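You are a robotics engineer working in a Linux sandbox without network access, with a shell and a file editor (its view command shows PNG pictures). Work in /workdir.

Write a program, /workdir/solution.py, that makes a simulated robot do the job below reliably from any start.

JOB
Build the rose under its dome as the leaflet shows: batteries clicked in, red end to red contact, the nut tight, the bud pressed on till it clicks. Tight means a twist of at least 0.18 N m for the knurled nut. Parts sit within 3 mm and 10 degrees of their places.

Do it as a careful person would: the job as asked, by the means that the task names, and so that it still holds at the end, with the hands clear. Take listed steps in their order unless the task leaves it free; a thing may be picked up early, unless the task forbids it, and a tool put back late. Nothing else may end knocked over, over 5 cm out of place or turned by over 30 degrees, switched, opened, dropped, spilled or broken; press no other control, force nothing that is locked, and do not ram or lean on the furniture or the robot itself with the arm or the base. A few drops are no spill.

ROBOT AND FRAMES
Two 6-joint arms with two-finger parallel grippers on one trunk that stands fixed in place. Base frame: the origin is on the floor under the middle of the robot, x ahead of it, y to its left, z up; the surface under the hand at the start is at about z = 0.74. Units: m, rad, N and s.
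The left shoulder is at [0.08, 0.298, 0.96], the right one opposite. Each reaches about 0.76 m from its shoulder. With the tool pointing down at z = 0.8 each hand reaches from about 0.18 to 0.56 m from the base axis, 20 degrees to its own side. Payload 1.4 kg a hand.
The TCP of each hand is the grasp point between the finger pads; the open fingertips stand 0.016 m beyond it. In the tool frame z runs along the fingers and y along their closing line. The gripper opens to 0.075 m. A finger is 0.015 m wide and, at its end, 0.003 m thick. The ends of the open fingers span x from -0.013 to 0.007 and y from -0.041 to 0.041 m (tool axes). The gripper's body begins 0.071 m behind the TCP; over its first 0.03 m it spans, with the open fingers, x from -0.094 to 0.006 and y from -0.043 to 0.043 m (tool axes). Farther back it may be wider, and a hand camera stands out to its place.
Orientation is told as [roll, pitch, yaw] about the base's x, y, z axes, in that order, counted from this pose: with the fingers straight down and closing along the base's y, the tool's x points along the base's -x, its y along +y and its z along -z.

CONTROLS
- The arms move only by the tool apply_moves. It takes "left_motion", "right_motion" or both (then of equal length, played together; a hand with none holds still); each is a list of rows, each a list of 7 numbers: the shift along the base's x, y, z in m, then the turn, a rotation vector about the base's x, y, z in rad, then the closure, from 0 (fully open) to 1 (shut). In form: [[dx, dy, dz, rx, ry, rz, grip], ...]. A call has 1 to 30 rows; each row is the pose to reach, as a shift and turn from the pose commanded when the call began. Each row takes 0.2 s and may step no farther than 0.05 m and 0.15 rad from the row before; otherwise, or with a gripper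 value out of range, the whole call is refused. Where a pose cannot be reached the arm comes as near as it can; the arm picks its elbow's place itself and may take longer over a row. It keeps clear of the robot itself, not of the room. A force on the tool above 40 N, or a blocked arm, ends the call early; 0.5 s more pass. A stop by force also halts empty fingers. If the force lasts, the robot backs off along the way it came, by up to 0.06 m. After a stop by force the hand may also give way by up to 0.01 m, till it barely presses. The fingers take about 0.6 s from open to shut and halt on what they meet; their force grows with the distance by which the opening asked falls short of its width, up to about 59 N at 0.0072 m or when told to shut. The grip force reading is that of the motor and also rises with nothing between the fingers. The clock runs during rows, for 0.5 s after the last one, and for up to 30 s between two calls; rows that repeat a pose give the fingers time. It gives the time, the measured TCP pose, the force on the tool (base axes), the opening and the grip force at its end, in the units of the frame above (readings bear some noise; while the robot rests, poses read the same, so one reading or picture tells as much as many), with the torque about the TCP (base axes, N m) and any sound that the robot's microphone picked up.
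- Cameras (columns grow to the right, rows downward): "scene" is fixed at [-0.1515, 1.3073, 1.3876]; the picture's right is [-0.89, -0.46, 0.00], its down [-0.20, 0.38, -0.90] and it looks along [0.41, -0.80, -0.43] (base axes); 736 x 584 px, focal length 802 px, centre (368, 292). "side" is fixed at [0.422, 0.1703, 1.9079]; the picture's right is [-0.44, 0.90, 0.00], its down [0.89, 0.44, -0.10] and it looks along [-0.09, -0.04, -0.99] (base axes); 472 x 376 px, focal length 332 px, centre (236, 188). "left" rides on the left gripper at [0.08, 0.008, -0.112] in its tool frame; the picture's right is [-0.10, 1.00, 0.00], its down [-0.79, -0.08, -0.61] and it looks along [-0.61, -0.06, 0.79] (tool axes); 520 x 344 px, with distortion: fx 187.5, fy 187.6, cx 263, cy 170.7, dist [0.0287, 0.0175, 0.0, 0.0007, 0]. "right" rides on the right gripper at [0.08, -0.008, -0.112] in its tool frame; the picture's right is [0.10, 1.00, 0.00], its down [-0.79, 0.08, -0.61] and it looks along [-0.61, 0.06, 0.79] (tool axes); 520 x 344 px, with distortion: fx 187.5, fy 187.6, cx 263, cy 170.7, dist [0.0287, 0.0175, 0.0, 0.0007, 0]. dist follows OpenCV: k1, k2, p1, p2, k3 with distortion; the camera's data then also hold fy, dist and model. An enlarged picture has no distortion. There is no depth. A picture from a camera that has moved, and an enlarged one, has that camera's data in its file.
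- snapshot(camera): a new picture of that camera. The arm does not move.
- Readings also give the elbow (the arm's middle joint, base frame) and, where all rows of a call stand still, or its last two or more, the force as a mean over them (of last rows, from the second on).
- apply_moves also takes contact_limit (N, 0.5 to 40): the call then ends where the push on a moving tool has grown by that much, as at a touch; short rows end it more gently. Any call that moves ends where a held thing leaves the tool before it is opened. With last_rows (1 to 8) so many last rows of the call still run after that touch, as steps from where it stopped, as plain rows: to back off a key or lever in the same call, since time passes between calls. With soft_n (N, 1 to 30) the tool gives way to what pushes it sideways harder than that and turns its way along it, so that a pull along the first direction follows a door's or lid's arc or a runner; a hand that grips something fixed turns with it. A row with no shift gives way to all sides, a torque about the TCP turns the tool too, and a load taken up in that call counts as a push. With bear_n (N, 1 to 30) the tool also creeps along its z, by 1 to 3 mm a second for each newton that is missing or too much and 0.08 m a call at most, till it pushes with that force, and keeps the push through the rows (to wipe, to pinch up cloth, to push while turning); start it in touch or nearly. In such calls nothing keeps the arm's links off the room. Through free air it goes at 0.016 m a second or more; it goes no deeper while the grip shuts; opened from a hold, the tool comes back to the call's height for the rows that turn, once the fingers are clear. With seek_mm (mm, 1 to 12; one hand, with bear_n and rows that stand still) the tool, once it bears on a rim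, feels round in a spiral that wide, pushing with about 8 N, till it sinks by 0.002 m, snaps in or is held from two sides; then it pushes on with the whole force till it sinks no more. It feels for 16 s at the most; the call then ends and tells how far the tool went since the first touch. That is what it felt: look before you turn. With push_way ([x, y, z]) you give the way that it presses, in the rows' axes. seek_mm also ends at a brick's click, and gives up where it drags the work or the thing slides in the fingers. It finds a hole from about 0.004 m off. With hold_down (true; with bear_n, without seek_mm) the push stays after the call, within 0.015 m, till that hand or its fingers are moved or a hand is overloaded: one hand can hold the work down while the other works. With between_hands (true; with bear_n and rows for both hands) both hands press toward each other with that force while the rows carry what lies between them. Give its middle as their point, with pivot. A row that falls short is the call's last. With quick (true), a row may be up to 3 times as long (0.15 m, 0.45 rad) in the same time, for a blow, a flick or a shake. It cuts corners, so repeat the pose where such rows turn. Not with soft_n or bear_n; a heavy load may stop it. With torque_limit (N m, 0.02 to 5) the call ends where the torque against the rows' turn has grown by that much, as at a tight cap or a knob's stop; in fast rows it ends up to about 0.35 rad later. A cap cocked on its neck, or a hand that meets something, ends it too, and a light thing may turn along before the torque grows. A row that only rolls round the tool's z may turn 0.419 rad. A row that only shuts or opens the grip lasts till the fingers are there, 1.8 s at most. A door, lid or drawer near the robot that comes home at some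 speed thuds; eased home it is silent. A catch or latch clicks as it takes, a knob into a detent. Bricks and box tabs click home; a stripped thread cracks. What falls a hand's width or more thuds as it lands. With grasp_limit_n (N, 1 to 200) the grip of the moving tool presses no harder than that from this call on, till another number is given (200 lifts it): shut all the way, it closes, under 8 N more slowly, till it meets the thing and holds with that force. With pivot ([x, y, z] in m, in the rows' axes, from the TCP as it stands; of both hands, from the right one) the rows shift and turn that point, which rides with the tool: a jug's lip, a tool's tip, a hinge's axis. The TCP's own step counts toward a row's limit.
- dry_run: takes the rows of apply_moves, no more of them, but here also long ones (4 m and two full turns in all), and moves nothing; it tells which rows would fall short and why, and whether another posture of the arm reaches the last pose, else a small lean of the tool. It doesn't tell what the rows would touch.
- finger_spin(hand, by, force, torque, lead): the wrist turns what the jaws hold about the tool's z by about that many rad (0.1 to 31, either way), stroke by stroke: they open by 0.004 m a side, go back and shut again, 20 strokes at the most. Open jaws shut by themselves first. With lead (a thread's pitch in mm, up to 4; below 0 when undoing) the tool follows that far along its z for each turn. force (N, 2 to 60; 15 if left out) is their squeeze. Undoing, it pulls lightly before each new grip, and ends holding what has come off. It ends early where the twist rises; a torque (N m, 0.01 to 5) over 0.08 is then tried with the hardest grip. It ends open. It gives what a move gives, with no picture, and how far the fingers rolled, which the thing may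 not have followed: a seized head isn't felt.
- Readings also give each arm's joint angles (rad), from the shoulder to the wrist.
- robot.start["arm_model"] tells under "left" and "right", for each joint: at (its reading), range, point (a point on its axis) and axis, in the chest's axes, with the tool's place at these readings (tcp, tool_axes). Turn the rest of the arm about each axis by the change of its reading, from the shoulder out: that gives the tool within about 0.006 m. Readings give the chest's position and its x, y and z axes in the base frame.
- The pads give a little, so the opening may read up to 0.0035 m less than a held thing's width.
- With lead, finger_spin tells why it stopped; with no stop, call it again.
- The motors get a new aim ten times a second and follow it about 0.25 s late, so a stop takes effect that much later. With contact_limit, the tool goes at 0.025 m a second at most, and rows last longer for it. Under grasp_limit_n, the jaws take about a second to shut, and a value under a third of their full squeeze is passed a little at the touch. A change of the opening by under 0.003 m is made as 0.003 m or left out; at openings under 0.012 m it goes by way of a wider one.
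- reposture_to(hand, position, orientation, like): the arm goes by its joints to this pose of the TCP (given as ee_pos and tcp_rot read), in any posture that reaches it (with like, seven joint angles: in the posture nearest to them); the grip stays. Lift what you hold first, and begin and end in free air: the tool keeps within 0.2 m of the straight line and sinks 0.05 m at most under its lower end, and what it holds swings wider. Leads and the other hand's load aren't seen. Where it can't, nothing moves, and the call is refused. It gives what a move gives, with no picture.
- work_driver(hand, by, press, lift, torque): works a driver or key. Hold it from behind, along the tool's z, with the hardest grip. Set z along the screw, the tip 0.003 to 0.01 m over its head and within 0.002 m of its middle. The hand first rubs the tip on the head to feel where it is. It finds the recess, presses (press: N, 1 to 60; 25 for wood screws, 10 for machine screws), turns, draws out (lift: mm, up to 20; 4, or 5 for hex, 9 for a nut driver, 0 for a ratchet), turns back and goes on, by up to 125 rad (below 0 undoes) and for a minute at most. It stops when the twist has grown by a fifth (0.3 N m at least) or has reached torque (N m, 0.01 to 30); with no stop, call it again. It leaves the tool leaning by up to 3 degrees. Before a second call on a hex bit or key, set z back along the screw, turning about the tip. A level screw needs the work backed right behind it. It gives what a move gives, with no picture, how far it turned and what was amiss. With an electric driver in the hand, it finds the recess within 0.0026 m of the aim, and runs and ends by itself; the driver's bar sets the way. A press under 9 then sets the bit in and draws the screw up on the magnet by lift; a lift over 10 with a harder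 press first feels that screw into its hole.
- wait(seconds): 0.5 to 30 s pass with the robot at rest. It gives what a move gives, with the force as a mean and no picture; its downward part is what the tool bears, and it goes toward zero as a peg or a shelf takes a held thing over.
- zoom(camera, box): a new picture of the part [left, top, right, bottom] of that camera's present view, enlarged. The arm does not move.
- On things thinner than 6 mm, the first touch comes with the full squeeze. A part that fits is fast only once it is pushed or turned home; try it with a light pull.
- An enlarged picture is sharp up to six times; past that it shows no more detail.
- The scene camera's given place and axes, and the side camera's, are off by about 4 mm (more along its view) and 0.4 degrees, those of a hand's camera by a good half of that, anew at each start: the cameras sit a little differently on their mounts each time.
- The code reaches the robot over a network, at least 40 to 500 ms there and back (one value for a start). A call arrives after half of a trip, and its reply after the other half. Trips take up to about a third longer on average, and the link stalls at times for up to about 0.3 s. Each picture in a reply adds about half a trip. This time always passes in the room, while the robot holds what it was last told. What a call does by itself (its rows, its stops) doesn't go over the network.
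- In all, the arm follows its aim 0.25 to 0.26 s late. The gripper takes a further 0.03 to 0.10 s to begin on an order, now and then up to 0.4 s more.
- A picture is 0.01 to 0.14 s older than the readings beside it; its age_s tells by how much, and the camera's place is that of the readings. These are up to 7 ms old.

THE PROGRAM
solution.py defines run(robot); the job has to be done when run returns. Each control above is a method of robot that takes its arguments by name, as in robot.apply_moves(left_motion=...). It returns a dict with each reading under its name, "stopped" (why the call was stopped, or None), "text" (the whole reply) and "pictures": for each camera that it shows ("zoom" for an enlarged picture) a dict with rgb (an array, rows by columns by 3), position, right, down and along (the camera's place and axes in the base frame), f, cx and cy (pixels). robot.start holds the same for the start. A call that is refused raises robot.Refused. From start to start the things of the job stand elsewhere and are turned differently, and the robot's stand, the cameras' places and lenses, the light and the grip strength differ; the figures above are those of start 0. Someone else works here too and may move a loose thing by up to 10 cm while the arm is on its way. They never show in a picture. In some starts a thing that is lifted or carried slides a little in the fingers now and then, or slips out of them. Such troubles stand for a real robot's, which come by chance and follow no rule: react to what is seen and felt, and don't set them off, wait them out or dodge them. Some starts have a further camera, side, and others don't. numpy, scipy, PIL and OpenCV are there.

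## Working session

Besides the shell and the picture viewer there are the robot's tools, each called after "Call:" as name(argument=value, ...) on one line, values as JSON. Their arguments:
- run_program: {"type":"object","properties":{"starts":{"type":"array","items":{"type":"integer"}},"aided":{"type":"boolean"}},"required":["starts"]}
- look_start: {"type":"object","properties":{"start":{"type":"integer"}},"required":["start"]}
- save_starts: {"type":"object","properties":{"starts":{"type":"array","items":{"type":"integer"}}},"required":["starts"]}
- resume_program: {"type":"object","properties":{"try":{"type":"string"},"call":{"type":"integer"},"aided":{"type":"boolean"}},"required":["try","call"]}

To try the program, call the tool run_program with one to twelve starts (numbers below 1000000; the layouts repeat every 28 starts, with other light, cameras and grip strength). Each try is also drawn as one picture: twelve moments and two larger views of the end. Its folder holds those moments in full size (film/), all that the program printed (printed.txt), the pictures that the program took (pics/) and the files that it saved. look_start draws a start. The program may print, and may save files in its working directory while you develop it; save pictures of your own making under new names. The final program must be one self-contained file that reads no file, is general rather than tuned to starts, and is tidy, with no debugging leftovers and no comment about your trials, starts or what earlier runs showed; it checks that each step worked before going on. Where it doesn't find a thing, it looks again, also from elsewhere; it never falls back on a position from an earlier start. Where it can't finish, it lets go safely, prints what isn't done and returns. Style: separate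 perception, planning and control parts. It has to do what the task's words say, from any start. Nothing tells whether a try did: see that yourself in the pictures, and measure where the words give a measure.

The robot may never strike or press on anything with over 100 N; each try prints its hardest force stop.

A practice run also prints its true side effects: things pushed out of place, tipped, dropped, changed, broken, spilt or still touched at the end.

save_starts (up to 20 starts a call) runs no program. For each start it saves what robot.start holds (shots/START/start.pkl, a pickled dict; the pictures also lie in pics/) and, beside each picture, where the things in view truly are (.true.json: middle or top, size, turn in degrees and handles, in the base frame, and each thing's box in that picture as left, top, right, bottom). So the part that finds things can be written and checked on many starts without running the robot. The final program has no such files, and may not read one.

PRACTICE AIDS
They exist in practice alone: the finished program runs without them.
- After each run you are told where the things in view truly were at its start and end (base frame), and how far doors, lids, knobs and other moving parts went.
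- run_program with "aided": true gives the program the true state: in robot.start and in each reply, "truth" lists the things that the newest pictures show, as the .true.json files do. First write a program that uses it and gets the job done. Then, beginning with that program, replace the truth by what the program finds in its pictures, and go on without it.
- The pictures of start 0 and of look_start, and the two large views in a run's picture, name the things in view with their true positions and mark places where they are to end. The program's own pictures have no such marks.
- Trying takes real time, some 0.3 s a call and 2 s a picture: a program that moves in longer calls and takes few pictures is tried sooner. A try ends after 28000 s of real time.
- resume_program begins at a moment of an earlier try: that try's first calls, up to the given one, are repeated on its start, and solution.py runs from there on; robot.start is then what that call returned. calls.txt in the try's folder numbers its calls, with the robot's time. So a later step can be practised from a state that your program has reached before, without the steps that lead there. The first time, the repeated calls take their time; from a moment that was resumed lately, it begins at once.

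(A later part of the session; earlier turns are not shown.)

```bash
cd /workdir; cat src/planner.py
```

```text
from functools import lru_cache
import cv2
import numpy as np
from scipy.spatial.transform import Rotation
from geometry import *
from kinematics import *
from shapes import *
from collision import *
from grasps import *
from bench import *

# ----------------------------------------------------------------------------
# Choosing hands and grasps: straight to the seat, by way of the other hand, or by way of the table.
# ----------------------------------------------------------------------------
PARKED = np.array([-0.4, -0.55, 1.6, 1.3, np.pi / 2, 0])
LIFT = 0.035
SCANT = 0.03
HANDOVER_COST, STAGING_COST = 2.5, 4.0
OTHER = {"left": "right", "right": "left"}
MEETINGS = np.array([pose(place, matrix) for place in [(0.36, 0, 0.88), (0.42, 0.1, 0.88), (0.42, -0.1, 0.88), (0.4, 0, 0.97)]
                     for matrix in Rotation.random(1200, 0).as_matrix()])

ATTITUDES = np.array([pose(matrix=matrix) for matrix in Rotation.random(120000, 1).as_matrix() if matrix[2, 2] < -0.2])


def strain(model, tools, slack=0.06):
    """How awkward each tool pose is for the arm; endless if it leaves the joints less than this slack."""
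    joints = model.solve(tools)
    room = np.minimum(joints - JOINT_LOW, JOINT_HIGH - joints)
    room[..., 2] = np.minimum(room[..., 2], joints[..., 2] - FOREARM_BEND - 0.2)
    cost = 5 * (np.clip(0.4 - room, 0, None) ** 2).sum(-1) + 0.7 * (1 + tools[..., 2, 2])
    return np.where(model.slack(joints) > slack, cost, np.inf)


def alike(poses, other, distance, angle):
    """Which of these poses lie within this distance and angle of another."""
    return ((np.linalg.norm(poses[..., :3, 3] - other[:3, 3], axis=-1) < distance)
            & ((poses[..., :3, :3] * other[:3, :3]).sum((-1, -2)) > 1 + 2 * np.cos(angle)))


def cheapest(entries):
    """The best result among (lower bound, function) entries; each function gives something with a cost, or None."""
    best = None
    for bound, settle in sorted(entries, key=lambda entry: entry[0]):
        if bound >= (best.cost - 0.03 if best else np.inf):
            break
        result = settle()
        if result and (best is None or result.cost < best.cost):
            best = result
    return best


def lowest(bounds, settle, most):
    """As cheapest, for an array of bounds and a function of their index."""
    order = np.argsort(bounds, axis=None)[:most]
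    return cheapest((bounds.flat[flat], lambda flat=flat: settle(*np.unravel_index(flat, bounds.shape))) for flat in order)


class Move:
    """A hand's pose at a part, with the opening on the way in or out, and the height at which it lets go.

    If it has a shift, the hand drags the part by that.
    """

    shift = None

    def __init__(self, hand, grasp, part, opening, cost, release=0.0):
        self.hand, self.grasp, self.part, self.opening, self.cost, self.release = hand, grasp, part, opening, cost, release

    @property
    def tool(self):
        return self.part @ self.grasp.pose

    def dearer(self, extra):
        return Move(self.hand, self.grasp, self.part, self.opening, self.cost + extra, self.release)


class Choices:
    """The costs of these grasps on a part at any of these poses; bounds are by reach alone.

    The more slack is asked of the joints, the more room is asked round the hand.
    """

    def __init__(self, model, obstacles, parts, grasps, slack):
        self.model, self.obstacles, self.parts, self.grasps, self.slack = model, obstacles, parts, grasps, slack
        self.margin = 1.2 * MM if slack > SCANT else 0.0
        self.known = {}

    def reach(self, *ways):
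        return np.max([strain(self.model, tools, self.slack) for tools in ways], 0)

    def tightness(self, tools, width):
        """The cost of the least clearance at these poses."""
        balls = arm_balls(self.model, self.model.solve(np.array(tools)), width)
        room = table_room(balls).min() + 0.5 * MM
        for posture in balls:
            if not room > self.margin:
                return np.inf
            room = min(room, self.obstacles.room(posture, 4 * MM))
        return 0.2 * (4 - room / MM) if room > self.margin else np.inf

    def best(self, index):
        if index not in self.known:
            self.known[index] = cheapest(
                (bounds.min(), lambda rank=rank, bounds=bounds: lowest(bounds, lambda turn: self.settle(index, turn, rank), 6))
                for rank, bounds in enumerate(self.bounds[index].reshape(len(self.parts), -1).T))
        return self.known[index]

    @property
    def least(self):
        return self.bounds.reshape(len(self.grasps), -1).min(1)


def tips_over_table(tools, widths):
    """Whether the fingers and the palm stay over the table, for tool poses by grasp."""
    corners = np.vstack([finger_rings(0)[[0, 2, -1]].reshape(-1, 3) * MM, [(0.093, 0.013, -0.1), (0.007, 0.02, -0.062)]])
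    heights = (tools[..., 2, [0, 2]] @ corners[:, [0, 2]].T - abs(tools[..., 2, 1:2]) * (corners[:, 1] + widths[:, None, None] / 2))
    return heights.min(-1) + tools[..., 2, 3] > TABLE_HEIGHT + 0.9 * MM


class Picks(Choices):
    def __init__(self, model, obstacles, parts, grasps, slack):
        super().__init__(model, obstacles, parts, grasps, slack)
        tools = parts @ np.array([grasp.pose for grasp in grasps])[:, None]
        self.bounds = self.reach(tools, backed(tools, STANDOFF), shifted(tools, LIFT * UP / 2))
        self.bounds += np.array([grasp.cost + 1.5 * (grasp.passes and grasp.kind not in (BUD, STEM)) for grasp in grasps])[:, None]
        self.bounds[~tips_over_table(tools, np.array([grasp.openings[-1] for grasp in grasps]))] = np.inf

    def settle(self, index, turn, _):
        grasp, moves = self.grasps[index], []
        tool = self.parts[turn] @ grasp.pose
        shut = self.tightness([tool, shifted(tool, LIFT * UP / 2)], grasp.width + 2 * MM)
        for rank, opening in enumerate(grasp.openings if shut < np.inf else ()):
            if grasp.fits(opening):
                cost = max(shut, self.tightness([backed(tool, back) for back in (0, 0.015, STANDOFF)], opening)) + 0.25 * rank
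                moves.append(Move(self.model.hand, grasp, self.parts[turn], opening, self.bounds[index, turn] + cost))
                if cost <= shut + 0.25 * (rank + 1):
                    break
        return min((move for move in moves if move.cost < np.inf), key=lambda move: move.cost, default=None)


class Places(Choices):
    """The part comes straight down from the entry height and is let go at one of the release heights, each dearer by early."""

    def __init__(self, model, obstacles, parts, grasps, slack, entry, releases, early=0.3):
        super().__init__(model, obstacles, parts, grasps, slack)
        self.entry, self.releases = entry, releases
        tools = parts @ np.array([grasp.settled for grasp in grasps])[:, None]
        top = self.reach(shifted(tools, entry * UP)) / 2
        lowered = [shifted(tools, release * UP) for release in releases]
        self.bounds = np.stack([np.maximum(top, self.reach(low, backed(low, 0.03))) + early * rank
                                for rank, low in enumerate(lowered)], -1)
        self.bounds[~tips_over_table(tools, np.array([grasp.width for grasp in grasps])) & (releases[-1] < 5 * MM)] = np.inf

    def settle(self, index, turn, rank):
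        grasp, release = self.grasps[index], self.releases[rank]
        tool = shifted(self.parts[turn] @ grasp.settled, release * UP)
        way, opening = [backed(tool, back) for back in (0, 0.012, 0.03)], grasp.width + 7 * MM
        cost = self.tightness(way, opening)
        if cost > 0.1:
            opening = grasp.width + 3 * MM
            cost = self.tightness(way, opening) + 0.1
        if cost < np.inf:
            cost = max(cost, self.tightness([shifted(tool, share * (self.entry - release) * UP) for share in (0.1, 0.4, 1)],
                                            grasp.width))
        cost += self.bounds[index, turn, rank]
        return Move(self.model.hand, grasp, self.parts[turn], opening, cost, release) if cost < np.inf else None


@lru_cache(64)
def hand_surface(width):
    return Obstacles([hand_balls(width)[:, :3]])


class Planner:
    """Plans for one part and one step, on the bench as it is now."""

    def __init__(self, models, bench, thing, step):
        self.models, self.bench, self.thing, self.kind, self.step = models, bench, thing, thing.kind, step
        self.shapes = [other.shape for other in bench.things if other is not thing]
        self.obstacles = {hand: Obstacles.of(self.shapes, arm_balls(models[OTHER[hand]], PARKED, 0.04, fine=False)[:, :3])
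                          for hand in HANDS}
        self.grasps = grasps_of(self.kind)
        self.seats = bench.of(BASE)[0].pose @ step.seat @ self.kind.turns
        self.places = {hand: self.seating(hand, self.grasps, 0.1) for hand in HANDS}
        self.handovers = {}

    def seating(self, hand, grasps, slack):
        step = self.step
        places = Places(self.models[hand], self.obstacles[hand], self.seats, grasps, slack, step.entry, step.releases,
                        1.2 if step.clicks else 0.3)
        places.bounds[[not grasp.places for grasp in grasps]] = np.inf
        return places

    def seat(self, hand, held):
        """How this hand puts the part that it holds in its seat, or None."""
        return self.seating(hand, [held], SCANT).best(0)

    def meeting(self, giver, held, taken):
        """The part's pose at which the two hands can both hold it."""
        taker = OTHER[giver]
        giving, taking = MEETINGS @ held.settled, MEETINGS @ taken.pose
        bounds = strain(self.models[giver], giving) + strain(self.models[taker], taking)
        bounds += (strain(self.models[giver], backed(giving, 0.03)) + strain(self.models[taker], backed(taking, STANDOFF))) / 9

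        def settle(index):
            balls = [arm_balls(self.models[hand], self.models[hand].solve(tool), 0.02, fine=False)
                     for hand, tool in ((giver, giving[index]), (taker, backed(taking[index], STANDOFF)))]
            room = min(self.obstacles[giver].room(balls[0]), self.obstacles[taker].room(balls[1]), *map(table_room, balls),
                       Obstacles([balls[0][:, :3]]).room(balls[1]))
            return Move(taker, taken, MEETINGS[index], taken.openings[0], bounds[index] / 2) if room > 0.02 else None

        return lowest(bounds, settle, 25)

    def taking(self, giver, held, bounds, sequel, most):
        """The best grasp by which the other hand takes the part over; the sequel gives what it then does."""

        def settle(index):
            taken = self.grasps[index]
            between_hands = inverse(held.settled) @ taken.pose
            coming = moved(np.array([backed(between_hands, back) for back in (0, 0.02)]), hand_balls(round(taken.openings[0], 3)))
            room = hand_surface(round(held.width + 4 * MM, 3)).room(coming, 0.02).min()
            after = room > 6 * MM and taken.fits(taken.openings[0]) and sequel(index)
            meeting = after and self.meeting(giver, held, taken)
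            return meeting and meeting.dearer(after.cost + taken.cost + 30 * (0.02 - room))

        return lowest(bounds + [grasp.cost + 0.4 for grasp in self.grasps], settle, most)

    def handover(self, giver, held):
        """How the other hand takes the part over so that it can seat it, or None."""
        places, key = self.places[OTHER[giver]], (giver, held.settled.tobytes())
        if key not in self.handovers:
            bounds = np.where([grasp.passes or held.passes for grasp in self.grasps], places.least, np.inf)
            self.handovers[key] = self.taking(giver, held, bounds, places.best, 60)
        return self.handovers[key]

    def turn_over(self, giver, held):
        """As handover, by any grasp, or by one from which the part can be handed back for seating."""
        places = self.places[OTHER[giver]]
        return (self.taking(giver, held, places.least, places.best, 600)
                or self.taking(giver, held, np.where([grasp.passes for grasp in self.grasps], 4.0, np.inf),
                               lambda index: self.handover(OTHER[giver], self.grasps[index]), 20))

    def onward(self, hand):
        """For each grasp, a lower bound of what it costs to seat the part straight away, and by the other hand."""
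        passing = self.places[OTHER[hand]].least[[grasp.passes for grasp in self.grasps]].min(initial=np.inf)
        return self.places[hand].least, np.array([np.inf if grasp.passes else HANDOVER_COST + 1 + passing
                                                  for grasp in self.grasps])

    def picks(self, hand, parts, grasps):
        """The choices of picking the part up; those like one that has failed are dearer."""
        picks = Picks(self.models[hand], self.obstacles[hand], parts, grasps, 0.05)
        for failed in self.thing.failures:
            picks.bounds += 0.8 * alike(parts @ np.array([grasp.pose for grasp in grasps])[:, None], failed, 0.01, 0.4)
        return picks

    def pick(self, part, staging=True):
        """The best way to pick the part up from this pose, with all that follows counted in, or None."""
        entries = []
        for hand in HANDS:
            picks = self.picks(hand, part @ self.kind.turns, self.grasps)
            direct, passed = self.onward(hand)
            ways = [(direct, lambda index, hand=hand: self.places[hand].best(index), 0),
                    (passed, lambda index, hand=hand: self.handover(hand, self.grasps[index]), HANDOVER_COST)]
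            if staging:
                extra = STAGING_COST * (1 + len(self.thing.stages)) + 2 * HANDOVER_COST * (self.kind is PETAL)
                ways.append((self.put_down_bounds(hand) + extra, None, extra))
            for bounds, sequel, extra in ways:
                def settle(index, picks=picks, sequel=sequel, extra=extra, bounds=bounds):
                    move = picks.best(index)
                    if move and not sequel:
                        return move.dearer(bounds[index])
                    after = move and sequel(index)
                    return after and move.dearer(after.cost + extra)

                totals = picks.least + bounds
                entries += [(totals[index], lambda index=index, settle=settle: settle(index))
                            for index in np.argsort(totals)[:120] if totals[index] < np.inf]
        return cheapest(entries)

    def attitudes(self, hand, part, most):
        """Some orientations in which the fingertips get to the part's near side, with the palm over the table."""
        model, middle = self.models[hand], apply(part, self.kind.mesh.middle)
        tools = pose(middle + 0.016 * unit((model.chain.foot - middle) * (1, 1, 0)) + 3 * MM * UP) @ ATTITUDES @ pose(-TIP)
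        tools = tools[strain(model, tools, 0.05) < np.inf]
        return tools[apply(tools, PALM.points)[..., 2].min(-1) > TABLE_HEIGHT + 2 * MM][:most, :3, :3]

    def snatch(self, part):
        """The best makeshift way to pick the part up from this pose, or None."""
        moves = []
        for hand in HANDS:
            grasps = snatches(self.kind, part, self.attitudes(hand, part, 700))
            if grasps:
                picks = self.picks(hand, part[None], grasps)
                moves.append(lowest(picks.least, picks.best, 400))
        return min(filter(None, moves), key=lambda move: move.cost, default=None)

    def slides(self, part):
        """The shifts by which the part can slide over the table, those to roomy and near places first."""
        points, found = moved(part, padded(self.kind.mesh, 3 * MM, 0))[:, None], []
        middle, obstacles = apply(part, self.kind.mesh.middle), self.obstacles[HANDS[0]]
        for angle in np.arange(16) * np.pi / 8:
            allowed = (obstacles.room(points, 2 * MM) < 2 * MM).sum() + 1
            for step in range(1, 13):
                shift = 5 * MM * step * np.array([np.cos(angle), np.sin(angle), 0])
                rooms = obstacles.room(points + np.r_[shift, 0], 0.03)
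                if (rooms < 2 * MM).sum() > allowed or cv2.pointPolygonTest(self.bench.corners, (middle + shift)[:2], True) < 0.04:
                    break
                stretch = min(np.linalg.norm((middle + shift - model.chain.foot)[:2]) for model in self.models.values())
                found += [(max(stretch, 0.5) - 1.5 * rooms.min() + 0.3 * np.linalg.norm(shift), shift)] * (step % 4 == 0)
        return [shift for _, shift in sorted(found, key=lambda entry: entry[0])]

    def hold_down(self, part, holds, shift):
        """The best of each hand's holds for dragging the part by this shift, or None."""
        moves, parts = [], np.array([shifted(part, share * shift) for share in (0, 0.3, 0.6, 1)])
        for hand in filter(holds.get, HANDS):
            ways = self.picks(hand, parts, holds[hand])

            def settle(index):
                tools = parts @ ways.grasps[index].pose
                move = Move(hand, ways.grasps[index], part, 0.0, ways.bounds[index].max())
                move.cost, move.shift = move.cost + ways.tightness([*tools, backed(tools[0], STANDOFF)], 0.0), shift
                return move if move.cost < np.inf else None

            moves.append(lowest(ways.bounds.max(1), settle, 40))
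        return min(filter(None, moves), key=lambda move: move.cost, default=None)

    def drag(self, part):
        """How a hand drags a flat part over the table to where it can be picked up, or None."""
        if self.kind not in (PETAL, LEAF) or apply(part, self.kind.mesh.points)[:, 2].min() > TABLE_HEIGHT + 3 * MM:
            return None
        holds = {hand: holds_down(self.kind, part, self.attitudes(hand, part, 1000)) for hand in HANDS}
        moves = (self.hold_down(part, holds, shift) for shift in self.slides(part)[:30])
        return next((move for move in filter(None, moves)
                     if self.pick(shifted(part, move.shift)) or self.snatch(shifted(part, move.shift))), None)

    def confirm(self, move, part):
        """The same grasp on the part at this pose, if it can still be had, or None."""
        picks = Picks(self.models[move.hand], self.obstacles[move.hand], part[None], [move.grasp], SCANT)
        picks.bounds[:] = picks.reach(part[None] @ move.grasp.pose)
        return picks.best(0)

    def press(self):
        """How a hand presses the part home, with the arm as stiff as may be, or None."""
        spots, grasps, moves = pose(self.thing.top) @ COVER.turns, presses(self.kind), []
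        for hand, model in self.models.items():
            ways = Places(model, self.obstacles[hand], spots, grasps, 0.06, LIFT, np.array([-MM, MM]))
            moves += [move.dearer(500 * model.give(model.solve(move.tool), UP))
                      for move in filter(None, map(ways.best, range(len(grasps))))]
        return min(moves, key=lambda move: move.cost, default=None)

    def rest_poses(self, spots):
        rests = [shifted(rest, -apply(rest, self.kind.mesh.middle) * (1, 1, 0)) for rest in self.kind.rests]
        return np.array([pose(spot) @ at(yaw=yaw) @ rest for spot in spots for rest in rests
                         for yaw in (range(0, 360, 20) if abs(rest[2, 2]) < 0.99 else range(0, 90, 30))]).reshape(-1, 4, 4)

    def put_down_bounds(self, hand):
        """For each grasp, how well the hand could set the part down at rest before itself."""
        parts = self.rest_poses([(0.42, 0.05 * self.models[hand].chain.side, TABLE_HEIGHT)])
        parts = (parts[:, None] @ self.kind.turns[::max(1, len(self.kind.turns) // 12)]).reshape(-1, 4, 4)
        least = Places(self.models[hand], None, parts, self.grasps, 0.05, LIFT, np.array([2 * MM])).least
        return np.minimum(least, 3)

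    def free_spots(self, count=10):
        """Bare places on the table, as wide apart and as roomy as may be."""
        spots = np.stack(np.meshgrid(np.arange(0.24, 0.6, 0.015), np.arange(-0.35, 0.35, 0.015), [TABLE_HEIGHT]), -1).reshape(-1, 3)
        ground = np.vstack([surface(*shape)[::3] for shape in self.shapes]) * (1, 1, 0)
        room = cKDTree(ground).query(spots * (1, 1, 0))[0]
        room = np.minimum(room, [cv2.pointPolygonTest(self.bench.corners, spot[:2], True) - 0.01 for spot in spots])
        worth = np.minimum(room - self.kind.footprint, 0.04)
        worth = np.where(worth > 5 * MM, worth + 0.06 - 0.1 * np.linalg.norm(spots[:, :2] - (0.4, 0), axis=1), 0)
        chosen = []
        while len(chosen) < count and worth.max() > 0:
            chosen.append(spots[worth.argmax()])
            worth[np.linalg.norm(spots - chosen[-1], axis=1) < 0.06] = 0
        return chosen

    def downs(self, hand, held, parts):
        """The ways to set the held part down in these poses."""
        laid = (parts[:, None] @ self.kind.turns).reshape(-1, 4, 4)
        return Places(self.models[hand], self.obstacles[hand], laid, [held], SCANT, LIFT, np.array([2 * MM]))

    def put_away(self, hand, held, part):
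        """How this hand gets rid of the part on a bare spot: at rest if it can, else as it is held; or None."""
        spots = self.free_spots()
        hanging = pose(matrix=part[:3, :3]) @ pose(-self.kind.mesh.middle)
        hanging[2, 3] -= apply(hanging, self.kind.mesh.points)[:, 2].min()
        as_held = np.array([pose(spot + rise * MM * UP) @ at(yaw=yaw) @ hanging
                            for rise in (0, 6, 15) for spot in spots for yaw in range(0, 360, 30)])
        for parts in (self.rest_poses(spots), *np.split(as_held, 3)) if spots else ():
            downs = self.downs(hand, held, parts)
            move = lowest(downs.bounds[0, :, 0], lambda index: downs.settle(0, index, 0), 40)
            if move:
                return move
        return None

    def stage(self, hand, held):
        """How this hand sets the part down so that it can be seated from there, or None."""
        parts, turns = self.rest_poses(self.free_spots()), self.kind.turns
        if not len(parts):
            return None
        downs = self.downs(hand, held, parts)
        laid = downs.parts
        down_bounds = downs.bounds.reshape(len(parts), len(turns))
        onward = np.full(len(parts), np.inf)
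        again = sum(1.5 * alike(parts, stage, 0.03, 0.8) for stage in self.thing.stages) + np.zeros(len(parts))
        for taker in HANDS:
            costs = np.minimum(*self.onward(taker)) + [grasp.cost for grasp in self.grasps]
            chosen = [index for index in np.argsort(costs)[:4000 // len(turns) ** 2 + 12] if costs[index] < np.inf]
            if chosen:
                picks = Picks(self.models[taker], None, laid, [self.grasps[index] for index in chosen], 0.15)
                costs = costs[chosen] - [self.grasps[index].cost for index in chosen]
                onward = np.minimum(onward, (picks.bounds + costs[:, None]).min(0).reshape(len(parts), -1).min(1))

        def settle(index):
            down = lowest(down_bounds[index], lambda turn: downs.settle(0, index * len(turns) + turn, 0), 5)
            after = down and self.pick(parts[index], staging=False)
            return after and down.dearer(after.cost + again[index])

        return lowest(down_bounds.min(1) + onward + again + 0.5, settle, 12)


def hardest_first(models, bench, steps):
    """Steps whose order is free, in the order that leaves the hands most room."""
    base, order = bench.of(BASE)[0], []

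    def cost(step, before):
        trial = Bench()
        trial.things = [thing for thing in bench.things if thing.kind is not step.kind or thing.holder]
        trial.things += [Thing(other.kind, base.pose @ other.seat) for other in before if other is not step]
        places = Planner(models, trial, Thing(step.kind, np.eye(4)), step).places.values()
        return min((move.cost for way in places if (move := lowest(way.least, way.best, 60))), default=np.inf)

    while len(steps) > 1:
        order.insert(0, min(steps, key=lambda step: cost(step, steps)))
        steps = [step for step in steps if step is not order[0]]
    return steps + order
```

```bash
cd /workdir; cat src/job.py src/control.py
```

```text
import collections
import cv2
import numpy as np
from geometry import *
from kinematics import *
from shapes import *
from calibration import *
from control import *
from cameras import *
from leaflet import *
from planner import *
from survey import *
from sight import *
from skills import *
from fitter import *
from screwing import *
from scout import *

# ----------------------------------------------------------------------------
# The leaflet's steps in turn, each checked and tried again if need be.
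# ----------------------------------------------------------------------------
TRIES = 7
SETBACKS = (Trouble, ArithmeticError, LookupError, ValueError, cv2.error)


class Job:
    def __init__(self, robot):
        calibration = Calibration()
        self.rig, self.models = Rig(robot, calibration.arms), calibration.arms
        cameras = Cameras(self.rig, calibration)
        self.bench = first_look(self.rig, cameras)
        self.sight = Sight(self.rig, cameras, self.bench)
        self.hands = Hands(self.rig, self.sight, self.bench)
        self.scout = Scout(self.hands)
        self.fitted, self.done, self.strays = {}, set(), []

    def planner(self, thing, step):
        return Planner(self.models, self.bench, thing, step)

    def on_base(self, thing):
        return np.linalg.norm((thing.middle - self.bench.of(BASE)[0].middle)[:2]) < 0.07

    def fell_home(self, step, thing):
        """Whether a part that was lost over the base is seen in or just off its seat; it is then booked as it lies."""
        base = self.bench.of(BASE)[0]
        seats, lost = step.seat @ thing.kind.turns, thing.pose
        thing.place = seats[turn_angles(base.pose @ seats, lost).argmin()]
        thing.put_on(self.bench.of(step.target)[0], base.pose @ thing.place)
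        self.fitted[step.name] = thing
        look, seated = self.inspect(step, self.scout.views_of_base())
        if not seated:
            self.unfit(step.name, thing.holder.pose @ look.links[thing].pose if look.agreement(thing) > LIKELY else lost)
        return look.agreement(thing) > LIKELY

    def take_stock(self, step):
        """Finds again whatever has been moved or lost, and what is needed for a step."""
        self.strays += [thing for thing in self.scout.moved_things() if thing not in self.strays]
        while self.strays:
            thing = self.strays.pop()
            if thing in self.bench.things and thing.holder is None and not (
                    thing.kind is step.kind and step.name not in self.fitted and self.on_base(thing) and self.fell_home(step, thing)):
                self.scout.search(thing.kind, thing)
        for needed in (BASE, step.kind):
            if self.bench.lacks(needed) and not self.scout.search(needed):
                raise Trouble(f"the {needed.name} is not to be found")

    def plan_pick(self, step):
        """The planner of the handiest part for a step, and its move. One that lies amiss on the base comes first.

        Proper grasps go before makeshift ones and those before dragging, until they have failed twice.
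        """
        things = [thing for thing in self.bench.of(step.kind) if thing.holder is None]
        planners = [self.planner(thing, step) for thing in list(filter(self.on_base, things)) or things]
        ways = [Planner.pick, Planner.snatch, Planner.drag]
        for rank in range(len(ways)):
            plans = [(planner, move) for planner in planners
                     if (move := ways[(rank + len(planner.thing.failures) // 2) % len(ways)](planner, planner.thing.pose))]
            if plans:
                return min(plans, key=lambda plan: plan[1].cost + len(plan[0].thing.failures))
        raise Trouble(f"no hand can pick up the {step.kind.name}")

    def pick_up(self, step):
        for _ in range(6):
            planner, move = self.plan_pick(step)
            thing, spin = planner.thing, inverse(planner.thing.pose) @ move.part
            note("PLAN", step.name, move.hand, "%.1f" % move.cost, np.arccos(-move.tool[2, 2]) / DEG + 1, "w", move.grasp.width, "makeshift" * (move.grasp not in planner.grasps), move.shift)  # dev
            thing.failures += (move.tool,)
            look = self.hands.approach(thing, move)
            confirmed = planner.confirm(move, thing.pose @ spin)
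            if confirmed and move.shift is None:
                return self.hands.pick(thing, confirmed, look, max(LIFT, step.entry * self.on_base(thing)))
            if confirmed:
                self.hands.drag(thing, confirmed, look, move.shift)
        raise Trouble(f"there is no room for the fingers at the {step.kind.name}")

    def fetch(self, step):
        """Gets a part into a hand that can seat it; gives the part and that hand's move."""
        for _ in range(7):
            if not any(map(self.hands.load, HANDS)):
                self.pick_up(step)
            thing = next(filter(None, map(self.hands.load, HANDS)))
            planner, hand, held = self.planner(thing, step), thing.holder.hand, self.hands.held(thing)
            if move := planner.seat(hand, held):
                note("seat", "%.1f" % move.cost, np.arccos(-move.tool[2, 2]) / DEG + 1, move.release)  # dev
                return thing, move
            if move := planner.handover(hand, held):
                self.hands.hand_over(thing, move)
            elif move := planner.stage(hand, held):
                note("stage", move.part[:3, 3])  # dev
                self.hands.set_down(thing, move)
            elif move := planner.turn_over(hand, held):
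                note("turn over")  # dev
                self.hands.hand_over(thing, move)
            else:
                self.put_away(step)
        raise Trouble(f"no hand can seat the {step.name}")

    def inspect(self, step, views):
        """Looks for a part in and above its seat; gives the look, and whether it has the part in the seat."""
        thing = self.fitted[step.name]
        seat = inverse(thing.holder.place) @ thing.place
        higher = [shifted(seat, height * UP) for height in np.arange(6 * MM, step.mouth + 6 * MM, 6 * MM)]
        doubts = {**neighbour_doubts(self.bench, thing.holder, thing.middle), thing: loose(thing.kind, 2.5 * MM, 4 * DEG)}
        look = self.sight.locate(views, thing, doubts, higher)
        found = look.links[thing].pose
        miss = apply(found, thing.kind.mesh.middle) - apply(seat, thing.kind.mesh.middle)
        note("raw", miss)  # dev
        miss[2] -= np.clip(miss[2], 0, 0 if thing.clicked else step.leeway)
        near = np.linalg.norm(miss[:2]) < step.tolerance and abs(miss[2]) < 3.5 * MM
        lean = turn_angles(found, seat) if thing.kind.symmetry in (1, 4) else np.arccos(min(1, found[:3, 2] @ seat[:3, 2]))
        note("CHECK", look, thing, thing.holder, miss, "%.0f" % (lean / DEG))  # dev
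        return look, look.agreement(thing) > LIKELY and near and lean < 10 * DEG

    def unfit(self, name, transform):
        """Counts a part as loose again."""
        thing = self.fitted.pop(name)
        thing.put_on(None, transform)
        thing.clicked = False
        self.done.discard(name)
        return thing

    def audit(self, views):
        """Strikes off the parts that these views show to be gone from their seats."""
        for name, thing in reversed(list(self.fitted.items())):
            look = self.sight.examine(views, built_doubts(thing))
            share, count = look.fit.agreement(look.links[thing])
            note("audit", name, "%.2f" % share, count)  # dev
            if share < 0.25 and count > 150 and not any(other.holder is thing for other in self.fitted.values()):
                self.strays.append(self.unfit(name, thing.pose))

    def check(self, step, hand):
        """Makes sure that a part that was let go is in its seat; one that is seen nowhere else is taken to be."""
        thing = self.fitted[step.name]
        marks, points = marks_on(thing), box(thing.middle, thing.kind.mesh.radius + 0.01)
        look, seated = self.inspect(step, self.sight.pictures(hand, marks, points, 2))
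        if not seated:
            views = self.scout.views_round(marks, box(thing.middle, thing.kind.mesh.radius + 0.03), 2)
            look, seated = self.inspect(step, views)
        if seated:
            look.adopt()
        elif look.misplaced(thing):
            raise Missing(self.bench.of(BASE)[0])
        elif look.agreement(thing) > LIKELY:
            self.unfit(step.name, thing.holder.pose @ look.links[thing].pose)
        else:
            self.audit(views)
            if step.name in self.fitted and self.scout.lies_elsewhere(thing):
                self.bench.things.remove(self.unfit(step.name, thing.pose))
        if step.name not in self.fitted:
            raise Trouble("it is not in its seat")

    def recover(self, step):
        """Gets the hands clear after trouble, and finds out whether they still hold anything."""
        for hand in HANDS:
            thing, arm = self.hands.load(hand), self.rig.arms[hand]
            gripping = arm.closure == 1 and arm.width > EMPTY
            if gripping and not thing:
                self.rig.open_to(hand, arm.width + 12 * MM)
            if gripping or thing:
                self.hands.rise(hand, 0.04)
            self.rig.regain(hand)
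            if thing and not self.hands.check_hold(thing):
                self.put_away(step)
                raise Missing(thing)

    def put_away(self, step):
        for thing in filter(None, map(self.hands.load, HANDS)):
            move = self.planner(thing, step).put_away(thing.holder.hand, self.hands.held(thing), thing.pose)
            if move:
                self.hands.set_down(thing, move)

    def click_in(self, step):
        thing = self.fitted[step.name]
        move = self.planner(thing, step).press()
        if not move:
            raise Trouble("no hand can press it home")
        note("poke", move.hand, "%.1f" % move.cost, np.arccos(-move.tool[2, 2]) / DEG + 1)  # dev
        press_home(self.hands, thing, move)
        self.check(step, move.hand)
        if not thing.clicked:
            raise Trouble("it does not click")

    def carry_out(self, step):
        hand = HANDS[0]
        if step.name not in self.fitted:
            thing, move = self.fetch(step)
            hand = move.hand
            (Covering if step.kind is DOME else Insertion)(self.hands, thing, step, self.bench.of(step.target)[0], move).run()
            self.fitted[step.name] = thing
        self.check(step, hand)
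        if step.kind is NUT:
            Screwing(self.hands, self.fitted[step.name], self.bench.of(BASE)[0]).run()
        if step.clicks and not self.fitted[step.name].clicked:
            self.click_in(step)
        self.done.add(step.name)
        self.rig.clicked = False

    def steps_left(self):
        return [step for step in STEPS if step.name not in self.done]

    def next_step(self):
        steps = self.steps_left()
        alike = [step for step in steps if step.kind is steps[0].kind]
        begun = [step for step in alike if step.name in self.fitted]
        if begun:
            return begun[0]
        if steps[0].kind in IN_ANY_ORDER and self.bench.of(BASE):
            return hardest_first(self.models, self.bench, alike)[0]
        return steps[0]

    def stand_down(self, step):
        """Sets down what is held and takes the hands clear."""
        for action in (lambda: self.put_away(step), *[lambda hand=hand: self.hands.park(hand) for hand in HANDS]):
            try:
                action()
            except SETBACKS as trouble:
                print(trouble)

    def run(self):
        failures, step, troubled = collections.Counter(), None, False
        while self.steps_left() and max(failures.values(), default=0) < TRIES:
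            try:
                if troubled:
                    self.recover(step)
                step = self.next_step()
                self.take_stock(step)
                self.carry_out(step)
                troubled = False
                checkpoint(self, step)  # dev
            except SETBACKS as trouble:
                print(f"{step.name}: {trouble}")
                isinstance(trouble, Trouble) or print(__import__("traceback").format_exc())  # dev
                note("TROUBLE", str(trouble))  # dev
                self.strays += [trouble.thing] if isinstance(trouble, Missing) else []
                failures[step.name] += 1
                troubled = True
        self.stand_down(step)
        left = [step.name for step in self.steps_left()]
        print("Not done: " + ", ".join(left) if left else "The rose stands under its dome.")


def checkpoint(job, step):  # dev
    pass  # dev


def run(robot):
    Job(robot).run()
import re
from contextlib import suppress
import numpy as np
from scipy.spatial.transform import Rotation
from geometry import *
from kinematics import *
from armmodel import *
from robotshape import *

# ----------------------------------------------------------------------------
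# Rows for the arms, with their errors and their friction made up for.
# ----------------------------------------------------------------------------
FRICTION, FRICTION_BY_LOAD = np.array([[3.6, 1.5, 6.0, 4.3, 4.8, 4.5], [0, 1.15, 0, 0, 8.0, 0]]) * 1e-3
SAG, SAG_BY_LOAD = np.array([[-0.4, 0.8, -2.5, 1.8, 0, 0], [0, -0.28, 0, 0, -3.0, 0]]) * 1e-3
ROW_SHIFT, ROW_TURN, ROW_JOINT = 0.044, 0.13, 0.25
MOST_ROWS = 30
MOST_GIVE = 0.1
LEANS = np.array([np.eye(4)] + [turn(axis, angle * DEG) for angle in (0.5, 1, 2, 3, 4.5, 6, 8)
                                for axis in [UP, -UP, *[(np.cos(way), np.sin(way), 0) for way in np.arange(12) * 30 * DEG]]])


def note(*words):  # dev
    pass  # dev


class Trouble(Exception):
    """A step did not go as planned."""


class Stance:
    """How an arm stands at rest: its readings, how far they lag the command, and its opening."""

    def __init__(self, model, joints, lag, width):
        self.model, self.joints, self.lag, self.width = model, joints, lag, width

    @property
    def true_joints(self):
        return self.joints + self.model.joint_errors(self.joints, self.lag)

    @property
    def tool(self):
        return self.model.tool(self.joints, self.lag)


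class Arm:
    """What is known of one arm and what it was last told."""

    def __init__(self, model, reply):
        self.model, self.hand, self.chain = model, model.hand, model.chain
        self.command, self.command_known = read_tool(reply, self.hand), False
        self.closure, self.weight = 0.0, 0.0
        self.read(reply)

    def read(self, reply):
        self.reading = list(reply[self.hand + "_joint angles"])
        joints = read_joints(reply, self.hand)
        lag = self.chain.solve(self.command) - joints
        self.command_known &= abs(lag).max() < 0.07
        self.stance = Stance(self.model, joints, np.nan_to_num(lag), reply[self.hand + "_width"])

    @property
    def pose(self):
        return self.stance.tool

    @property
    def joints(self):
        return self.stance.true_joints

    @property
    def width(self):
        return self.stance.width

    def opening(self, width):
        """Sets the opening for the rows to come."""
        self.closure = float(np.clip(1 - width / FULL_OPENING, 0, 1))

    def lags(self, joints, push):
        """How far the joints lag while the tool pushes with this force, and how much more as they move."""
        weight = self.model.weight_torques(joints)
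        pushing = self.chain.jacobian(joints)[:3].T @ (push + self.weight * UP)
        return SAG + SAG_BY_LOAD * weight + pushing / JOINT_STIFFNESS, FRICTION + FRICTION_BY_LOAD * abs(weight - pushing)

    def commands(self, path, pushes=None):
        """Poses to command so that the true joints pass these angles in turn, with the tool pushing so."""
        before, poses = self.joints, []
        standing, friction = self.lags(before, np.zeros(3))
        drag = np.clip((self.stance.lag - standing) / friction, -1, 1)
        for joints, push in zip(path, np.broadcast_to(0.0 if pushes is None else pushes, (len(path), 3))):
            drag = np.clip(drag + (joints - before) / 0.002, -1, 1)
            standing, friction = self.lags(joints, push)
            lag = standing + drag * friction
            readings = joints - self.model.joint_errors(joints - self.model.values[self.model.ZERO], lag)
            poses.append(self.chain.forward(readings + lag))
            before = joints
        return poses

    def paced(self, path, speed):
        """The joint angles for each row along a path from where the arm stands; speed 1 is the fastest."""
        corners = np.vstack([self.joints, path])
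        parts = np.ceil(abs(np.diff(corners, axis=0)).max(1) / 0.03 + 1e-9).astype(int)
        dense = np.vstack([np.linspace(a, b, n, endpoint=False) for a, b, n in zip(corners, corners[1:], parts)]
                          + [corners[-1]])
        tools = self.chain.forward(dense)
        steps = np.max([np.linalg.norm(np.diff(tools[:, :3, 3], axis=0), axis=1) / ROW_SHIFT,
                        turn_angles(tools[1:], tools[:-1]) / ROW_TURN,
                        abs(np.diff(dense, axis=0)).max(1) / ROW_JOINT], 0)
        way = np.r_[0, np.cumsum(steps + 1e-9)] / speed
        shares = np.r_[0.5, np.ones(max(0, int(np.ceil(way[-1] - 1.5)))), 0.65, 0.3, 0.1]
        marks = np.cumsum(shares) / shares.sum() * way[-1]
        return np.column_stack([np.interp(marks, way, angles) for angles in dense.T])

    def within_limits(self, poses):
        """These commands, with more put in where a row would be too long."""
        rows = [self.command]
        for goal in poses:
            step = difference(goal, rows[-1])
            parts = int(max(np.linalg.norm(step[:3]) / 0.049, np.linalg.norm(step[3:]) / 0.147)) + 1
            rows += [*between(rows[-1], goal, parts + 1)[1:-1], goal] if parts > 1 else [goal]
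        return rows[1:]

    def eased(self, tool, pivot=FINGERTIP * UP):
        """The pose, leant about a point in its frame by as little as brings it within reach."""
        centre = pose(apply(tool, pivot))
        tools = centre @ LEANS @ inverse(centre) @ tool
        return tools[np.argmax(self.model.slack(self.model.solve(tools)) > 0.01)]

    def line(self, tools):
        """The joint angles on straight lines from where the tool is through these poses."""
        corners = [self.pose, *tools]
        path = self.model.solve(np.vstack([between(a, b, 9)[1:] for a, b in zip(corners, corners[1:])]))
        if self.model.slack(path).min() < -0.01:
            raise Trouble(f"the {self.hand} arm cannot reach there")
        return path


class Rig:
    """The robot's controls; clicked tells whether a click has been heard since it was last cleared."""

    def __init__(self, robot, models):
        self.robot, self.reply = robot, robot.start
        self.arms = {hand: Arm(models[hand], robot.start) for hand in HANDS}
        self.clicked = False

    def call(self, name, **arguments):
        try:
            self.reply = getattr(self.robot, name)(**arguments)
        except self.robot.Refused as refusal:
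            raise Trouble(str(refusal))
        self.clicked |= bool(re.search("snap|click", str(self.reply.get("heard"))))
        return self.reply

    def read(self, hands):
        for hand in hands:
            self.arms[hand].read(self.reply)

    def stances(self):
        return {hand: arm.stance for hand, arm in self.arms.items()}

    def play(self, poses, opening=None, **options):
        """Commands these poses for each hand, a row each; the fingers go to the opening once the hand is under way."""
        poses = {hand: self.arms[hand].within_limits(goals) for hand, goals in poses.items()}
        count = max(map(len, poses.values()))
        for first in range(0, count, MOST_ROWS):
            motions, ends = {}, {}
            for hand, row_poses in poses.items():
                arm = self.arms[hand]
                rows = motions[hand + "_motion"] = []
                for row in range(first, min(count, first + MOST_ROWS)):
                    ends[hand] = row_poses[min(row, len(row_poses) - 1)]
                    if opening is not None and row == min(4, count // 2):
                        arm.opening(opening)
                    rows.append([*map(float, difference(ends[hand], arm.command)), arm.closure])
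            stopped = self.call("apply_moves", **motions, **options)["stopped"]
            if stopped:
                for hand, arm in self.arms.items():
                    arm.command, arm.command_known = read_tool(self.reply, hand), False
                self.read(HANDS)
                raise Trouble(stopped)
            for hand in poses:
                self.arms[hand].command = ends[hand]
            self.read(poses)

    def regain(self, hand):
        """Makes the commanded pose known again; only in free air."""
        arm = self.arms[hand]
        if not arm.command_known:
            angles = Rotation.from_matrix(arm.command[:3, :3] @ TOOL_DOWN).as_euler("xyz")
            before = arm.pose  # dev
            with suppress(Trouble):
                self.call("reposture_to", hand=hand, position=arm.command[:3, 3].tolist(), orientation=angles.tolist(),
                          like=arm.reading)
                arm.command_known = True
            self.read([hand])
            note("regain", hand, difference(arm.pose, before), arm.command_known)  # dev

    def follow(self, paths, speed=1.0, opening=None):
        """Moves the hands along paths of true joint angles."""
        self.play({hand: self.arms[hand].commands(self.arms[hand].paced(path, speed)) for hand, path in paths.items()}, opening)

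    def glide(self, hand, *tools, speed=0.3):
        """Moves the tool in straight lines through these poses."""
        self.follow({hand: self.arms[hand].line(tools)}, speed)

    def trim(self, hand, goal, point, within):
        """Corrects the tool until this point in its frame lies where it would at the goal."""
        arm, aim = self.arms[hand], goal
        for _ in range(3):
            miss = apply(goal, point) - apply(arm.pose, point)
            if np.linalg.norm(miss * (1, 1, 0.5)) < within:
                return
            self.glide(hand, aim)
            aim = shifted(aim, 0.6 * (apply(goal, point) - apply(arm.pose, point)))

    def press(self, hand, goal, force):
        """Goes to a pose, pushes there with this force and eases off; gives the tool's pose at the height of the push."""
        arm = self.arms[hand]
        joints, rows = arm.line([goal])[-1], int(np.linalg.norm(force) / 4) + 2
        ramp = np.r_[np.linspace(0, 1, rows + 1)[1:], 1][:, None] * force
        self.play({hand: arm.commands(np.r_[np.linspace(arm.joints, joints, rows + 1)[1:], [joints]], ramp)})
        pressed = arm.pose
        self.play({hand: arm.commands([arm.joints] * (rows // 2), np.linspace(force, 0 * force, rows // 2 + 1)[1:])})
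        return pressed

    def wipe(self, hand, goal, force):
        """Presses down where the tool is, moves to the goal against the friction, and eases off."""
        arm = self.arms[hand]
        path = arm.paced(arm.line([goal]), 0.2)
        push = force * (0.4 * unit(goal[:3, 3] - arm.pose[:3, 3]) - UP)
        pushes = [*np.linspace(0 * UP, -force * UP, 3), *[push] * len(path), -force * UP, 0 * UP]
        self.play({hand: arm.commands([*[arm.joints] * 3, *path, *path[[-1, -1]]], np.array(pushes))})

    def unload(self, hand):
        """Stops making up for the weight of what the hand has set down."""
        arm = self.arms[hand]
        if arm.weight:
            self.play({hand: arm.commands([arm.joints] * 2, [arm.weight / 2 * -UP, arm.weight * -UP])})
            arm.weight = 0.0

    def open_to(self, hand, width):
        self.play({hand: [self.arms[hand].command]}, width)

    def shut(self, hand, force=200):
        self.arms[hand].closure = 1.0
        self.play({hand: [self.arms[hand].command]}, grasp_limit_n=force)
```

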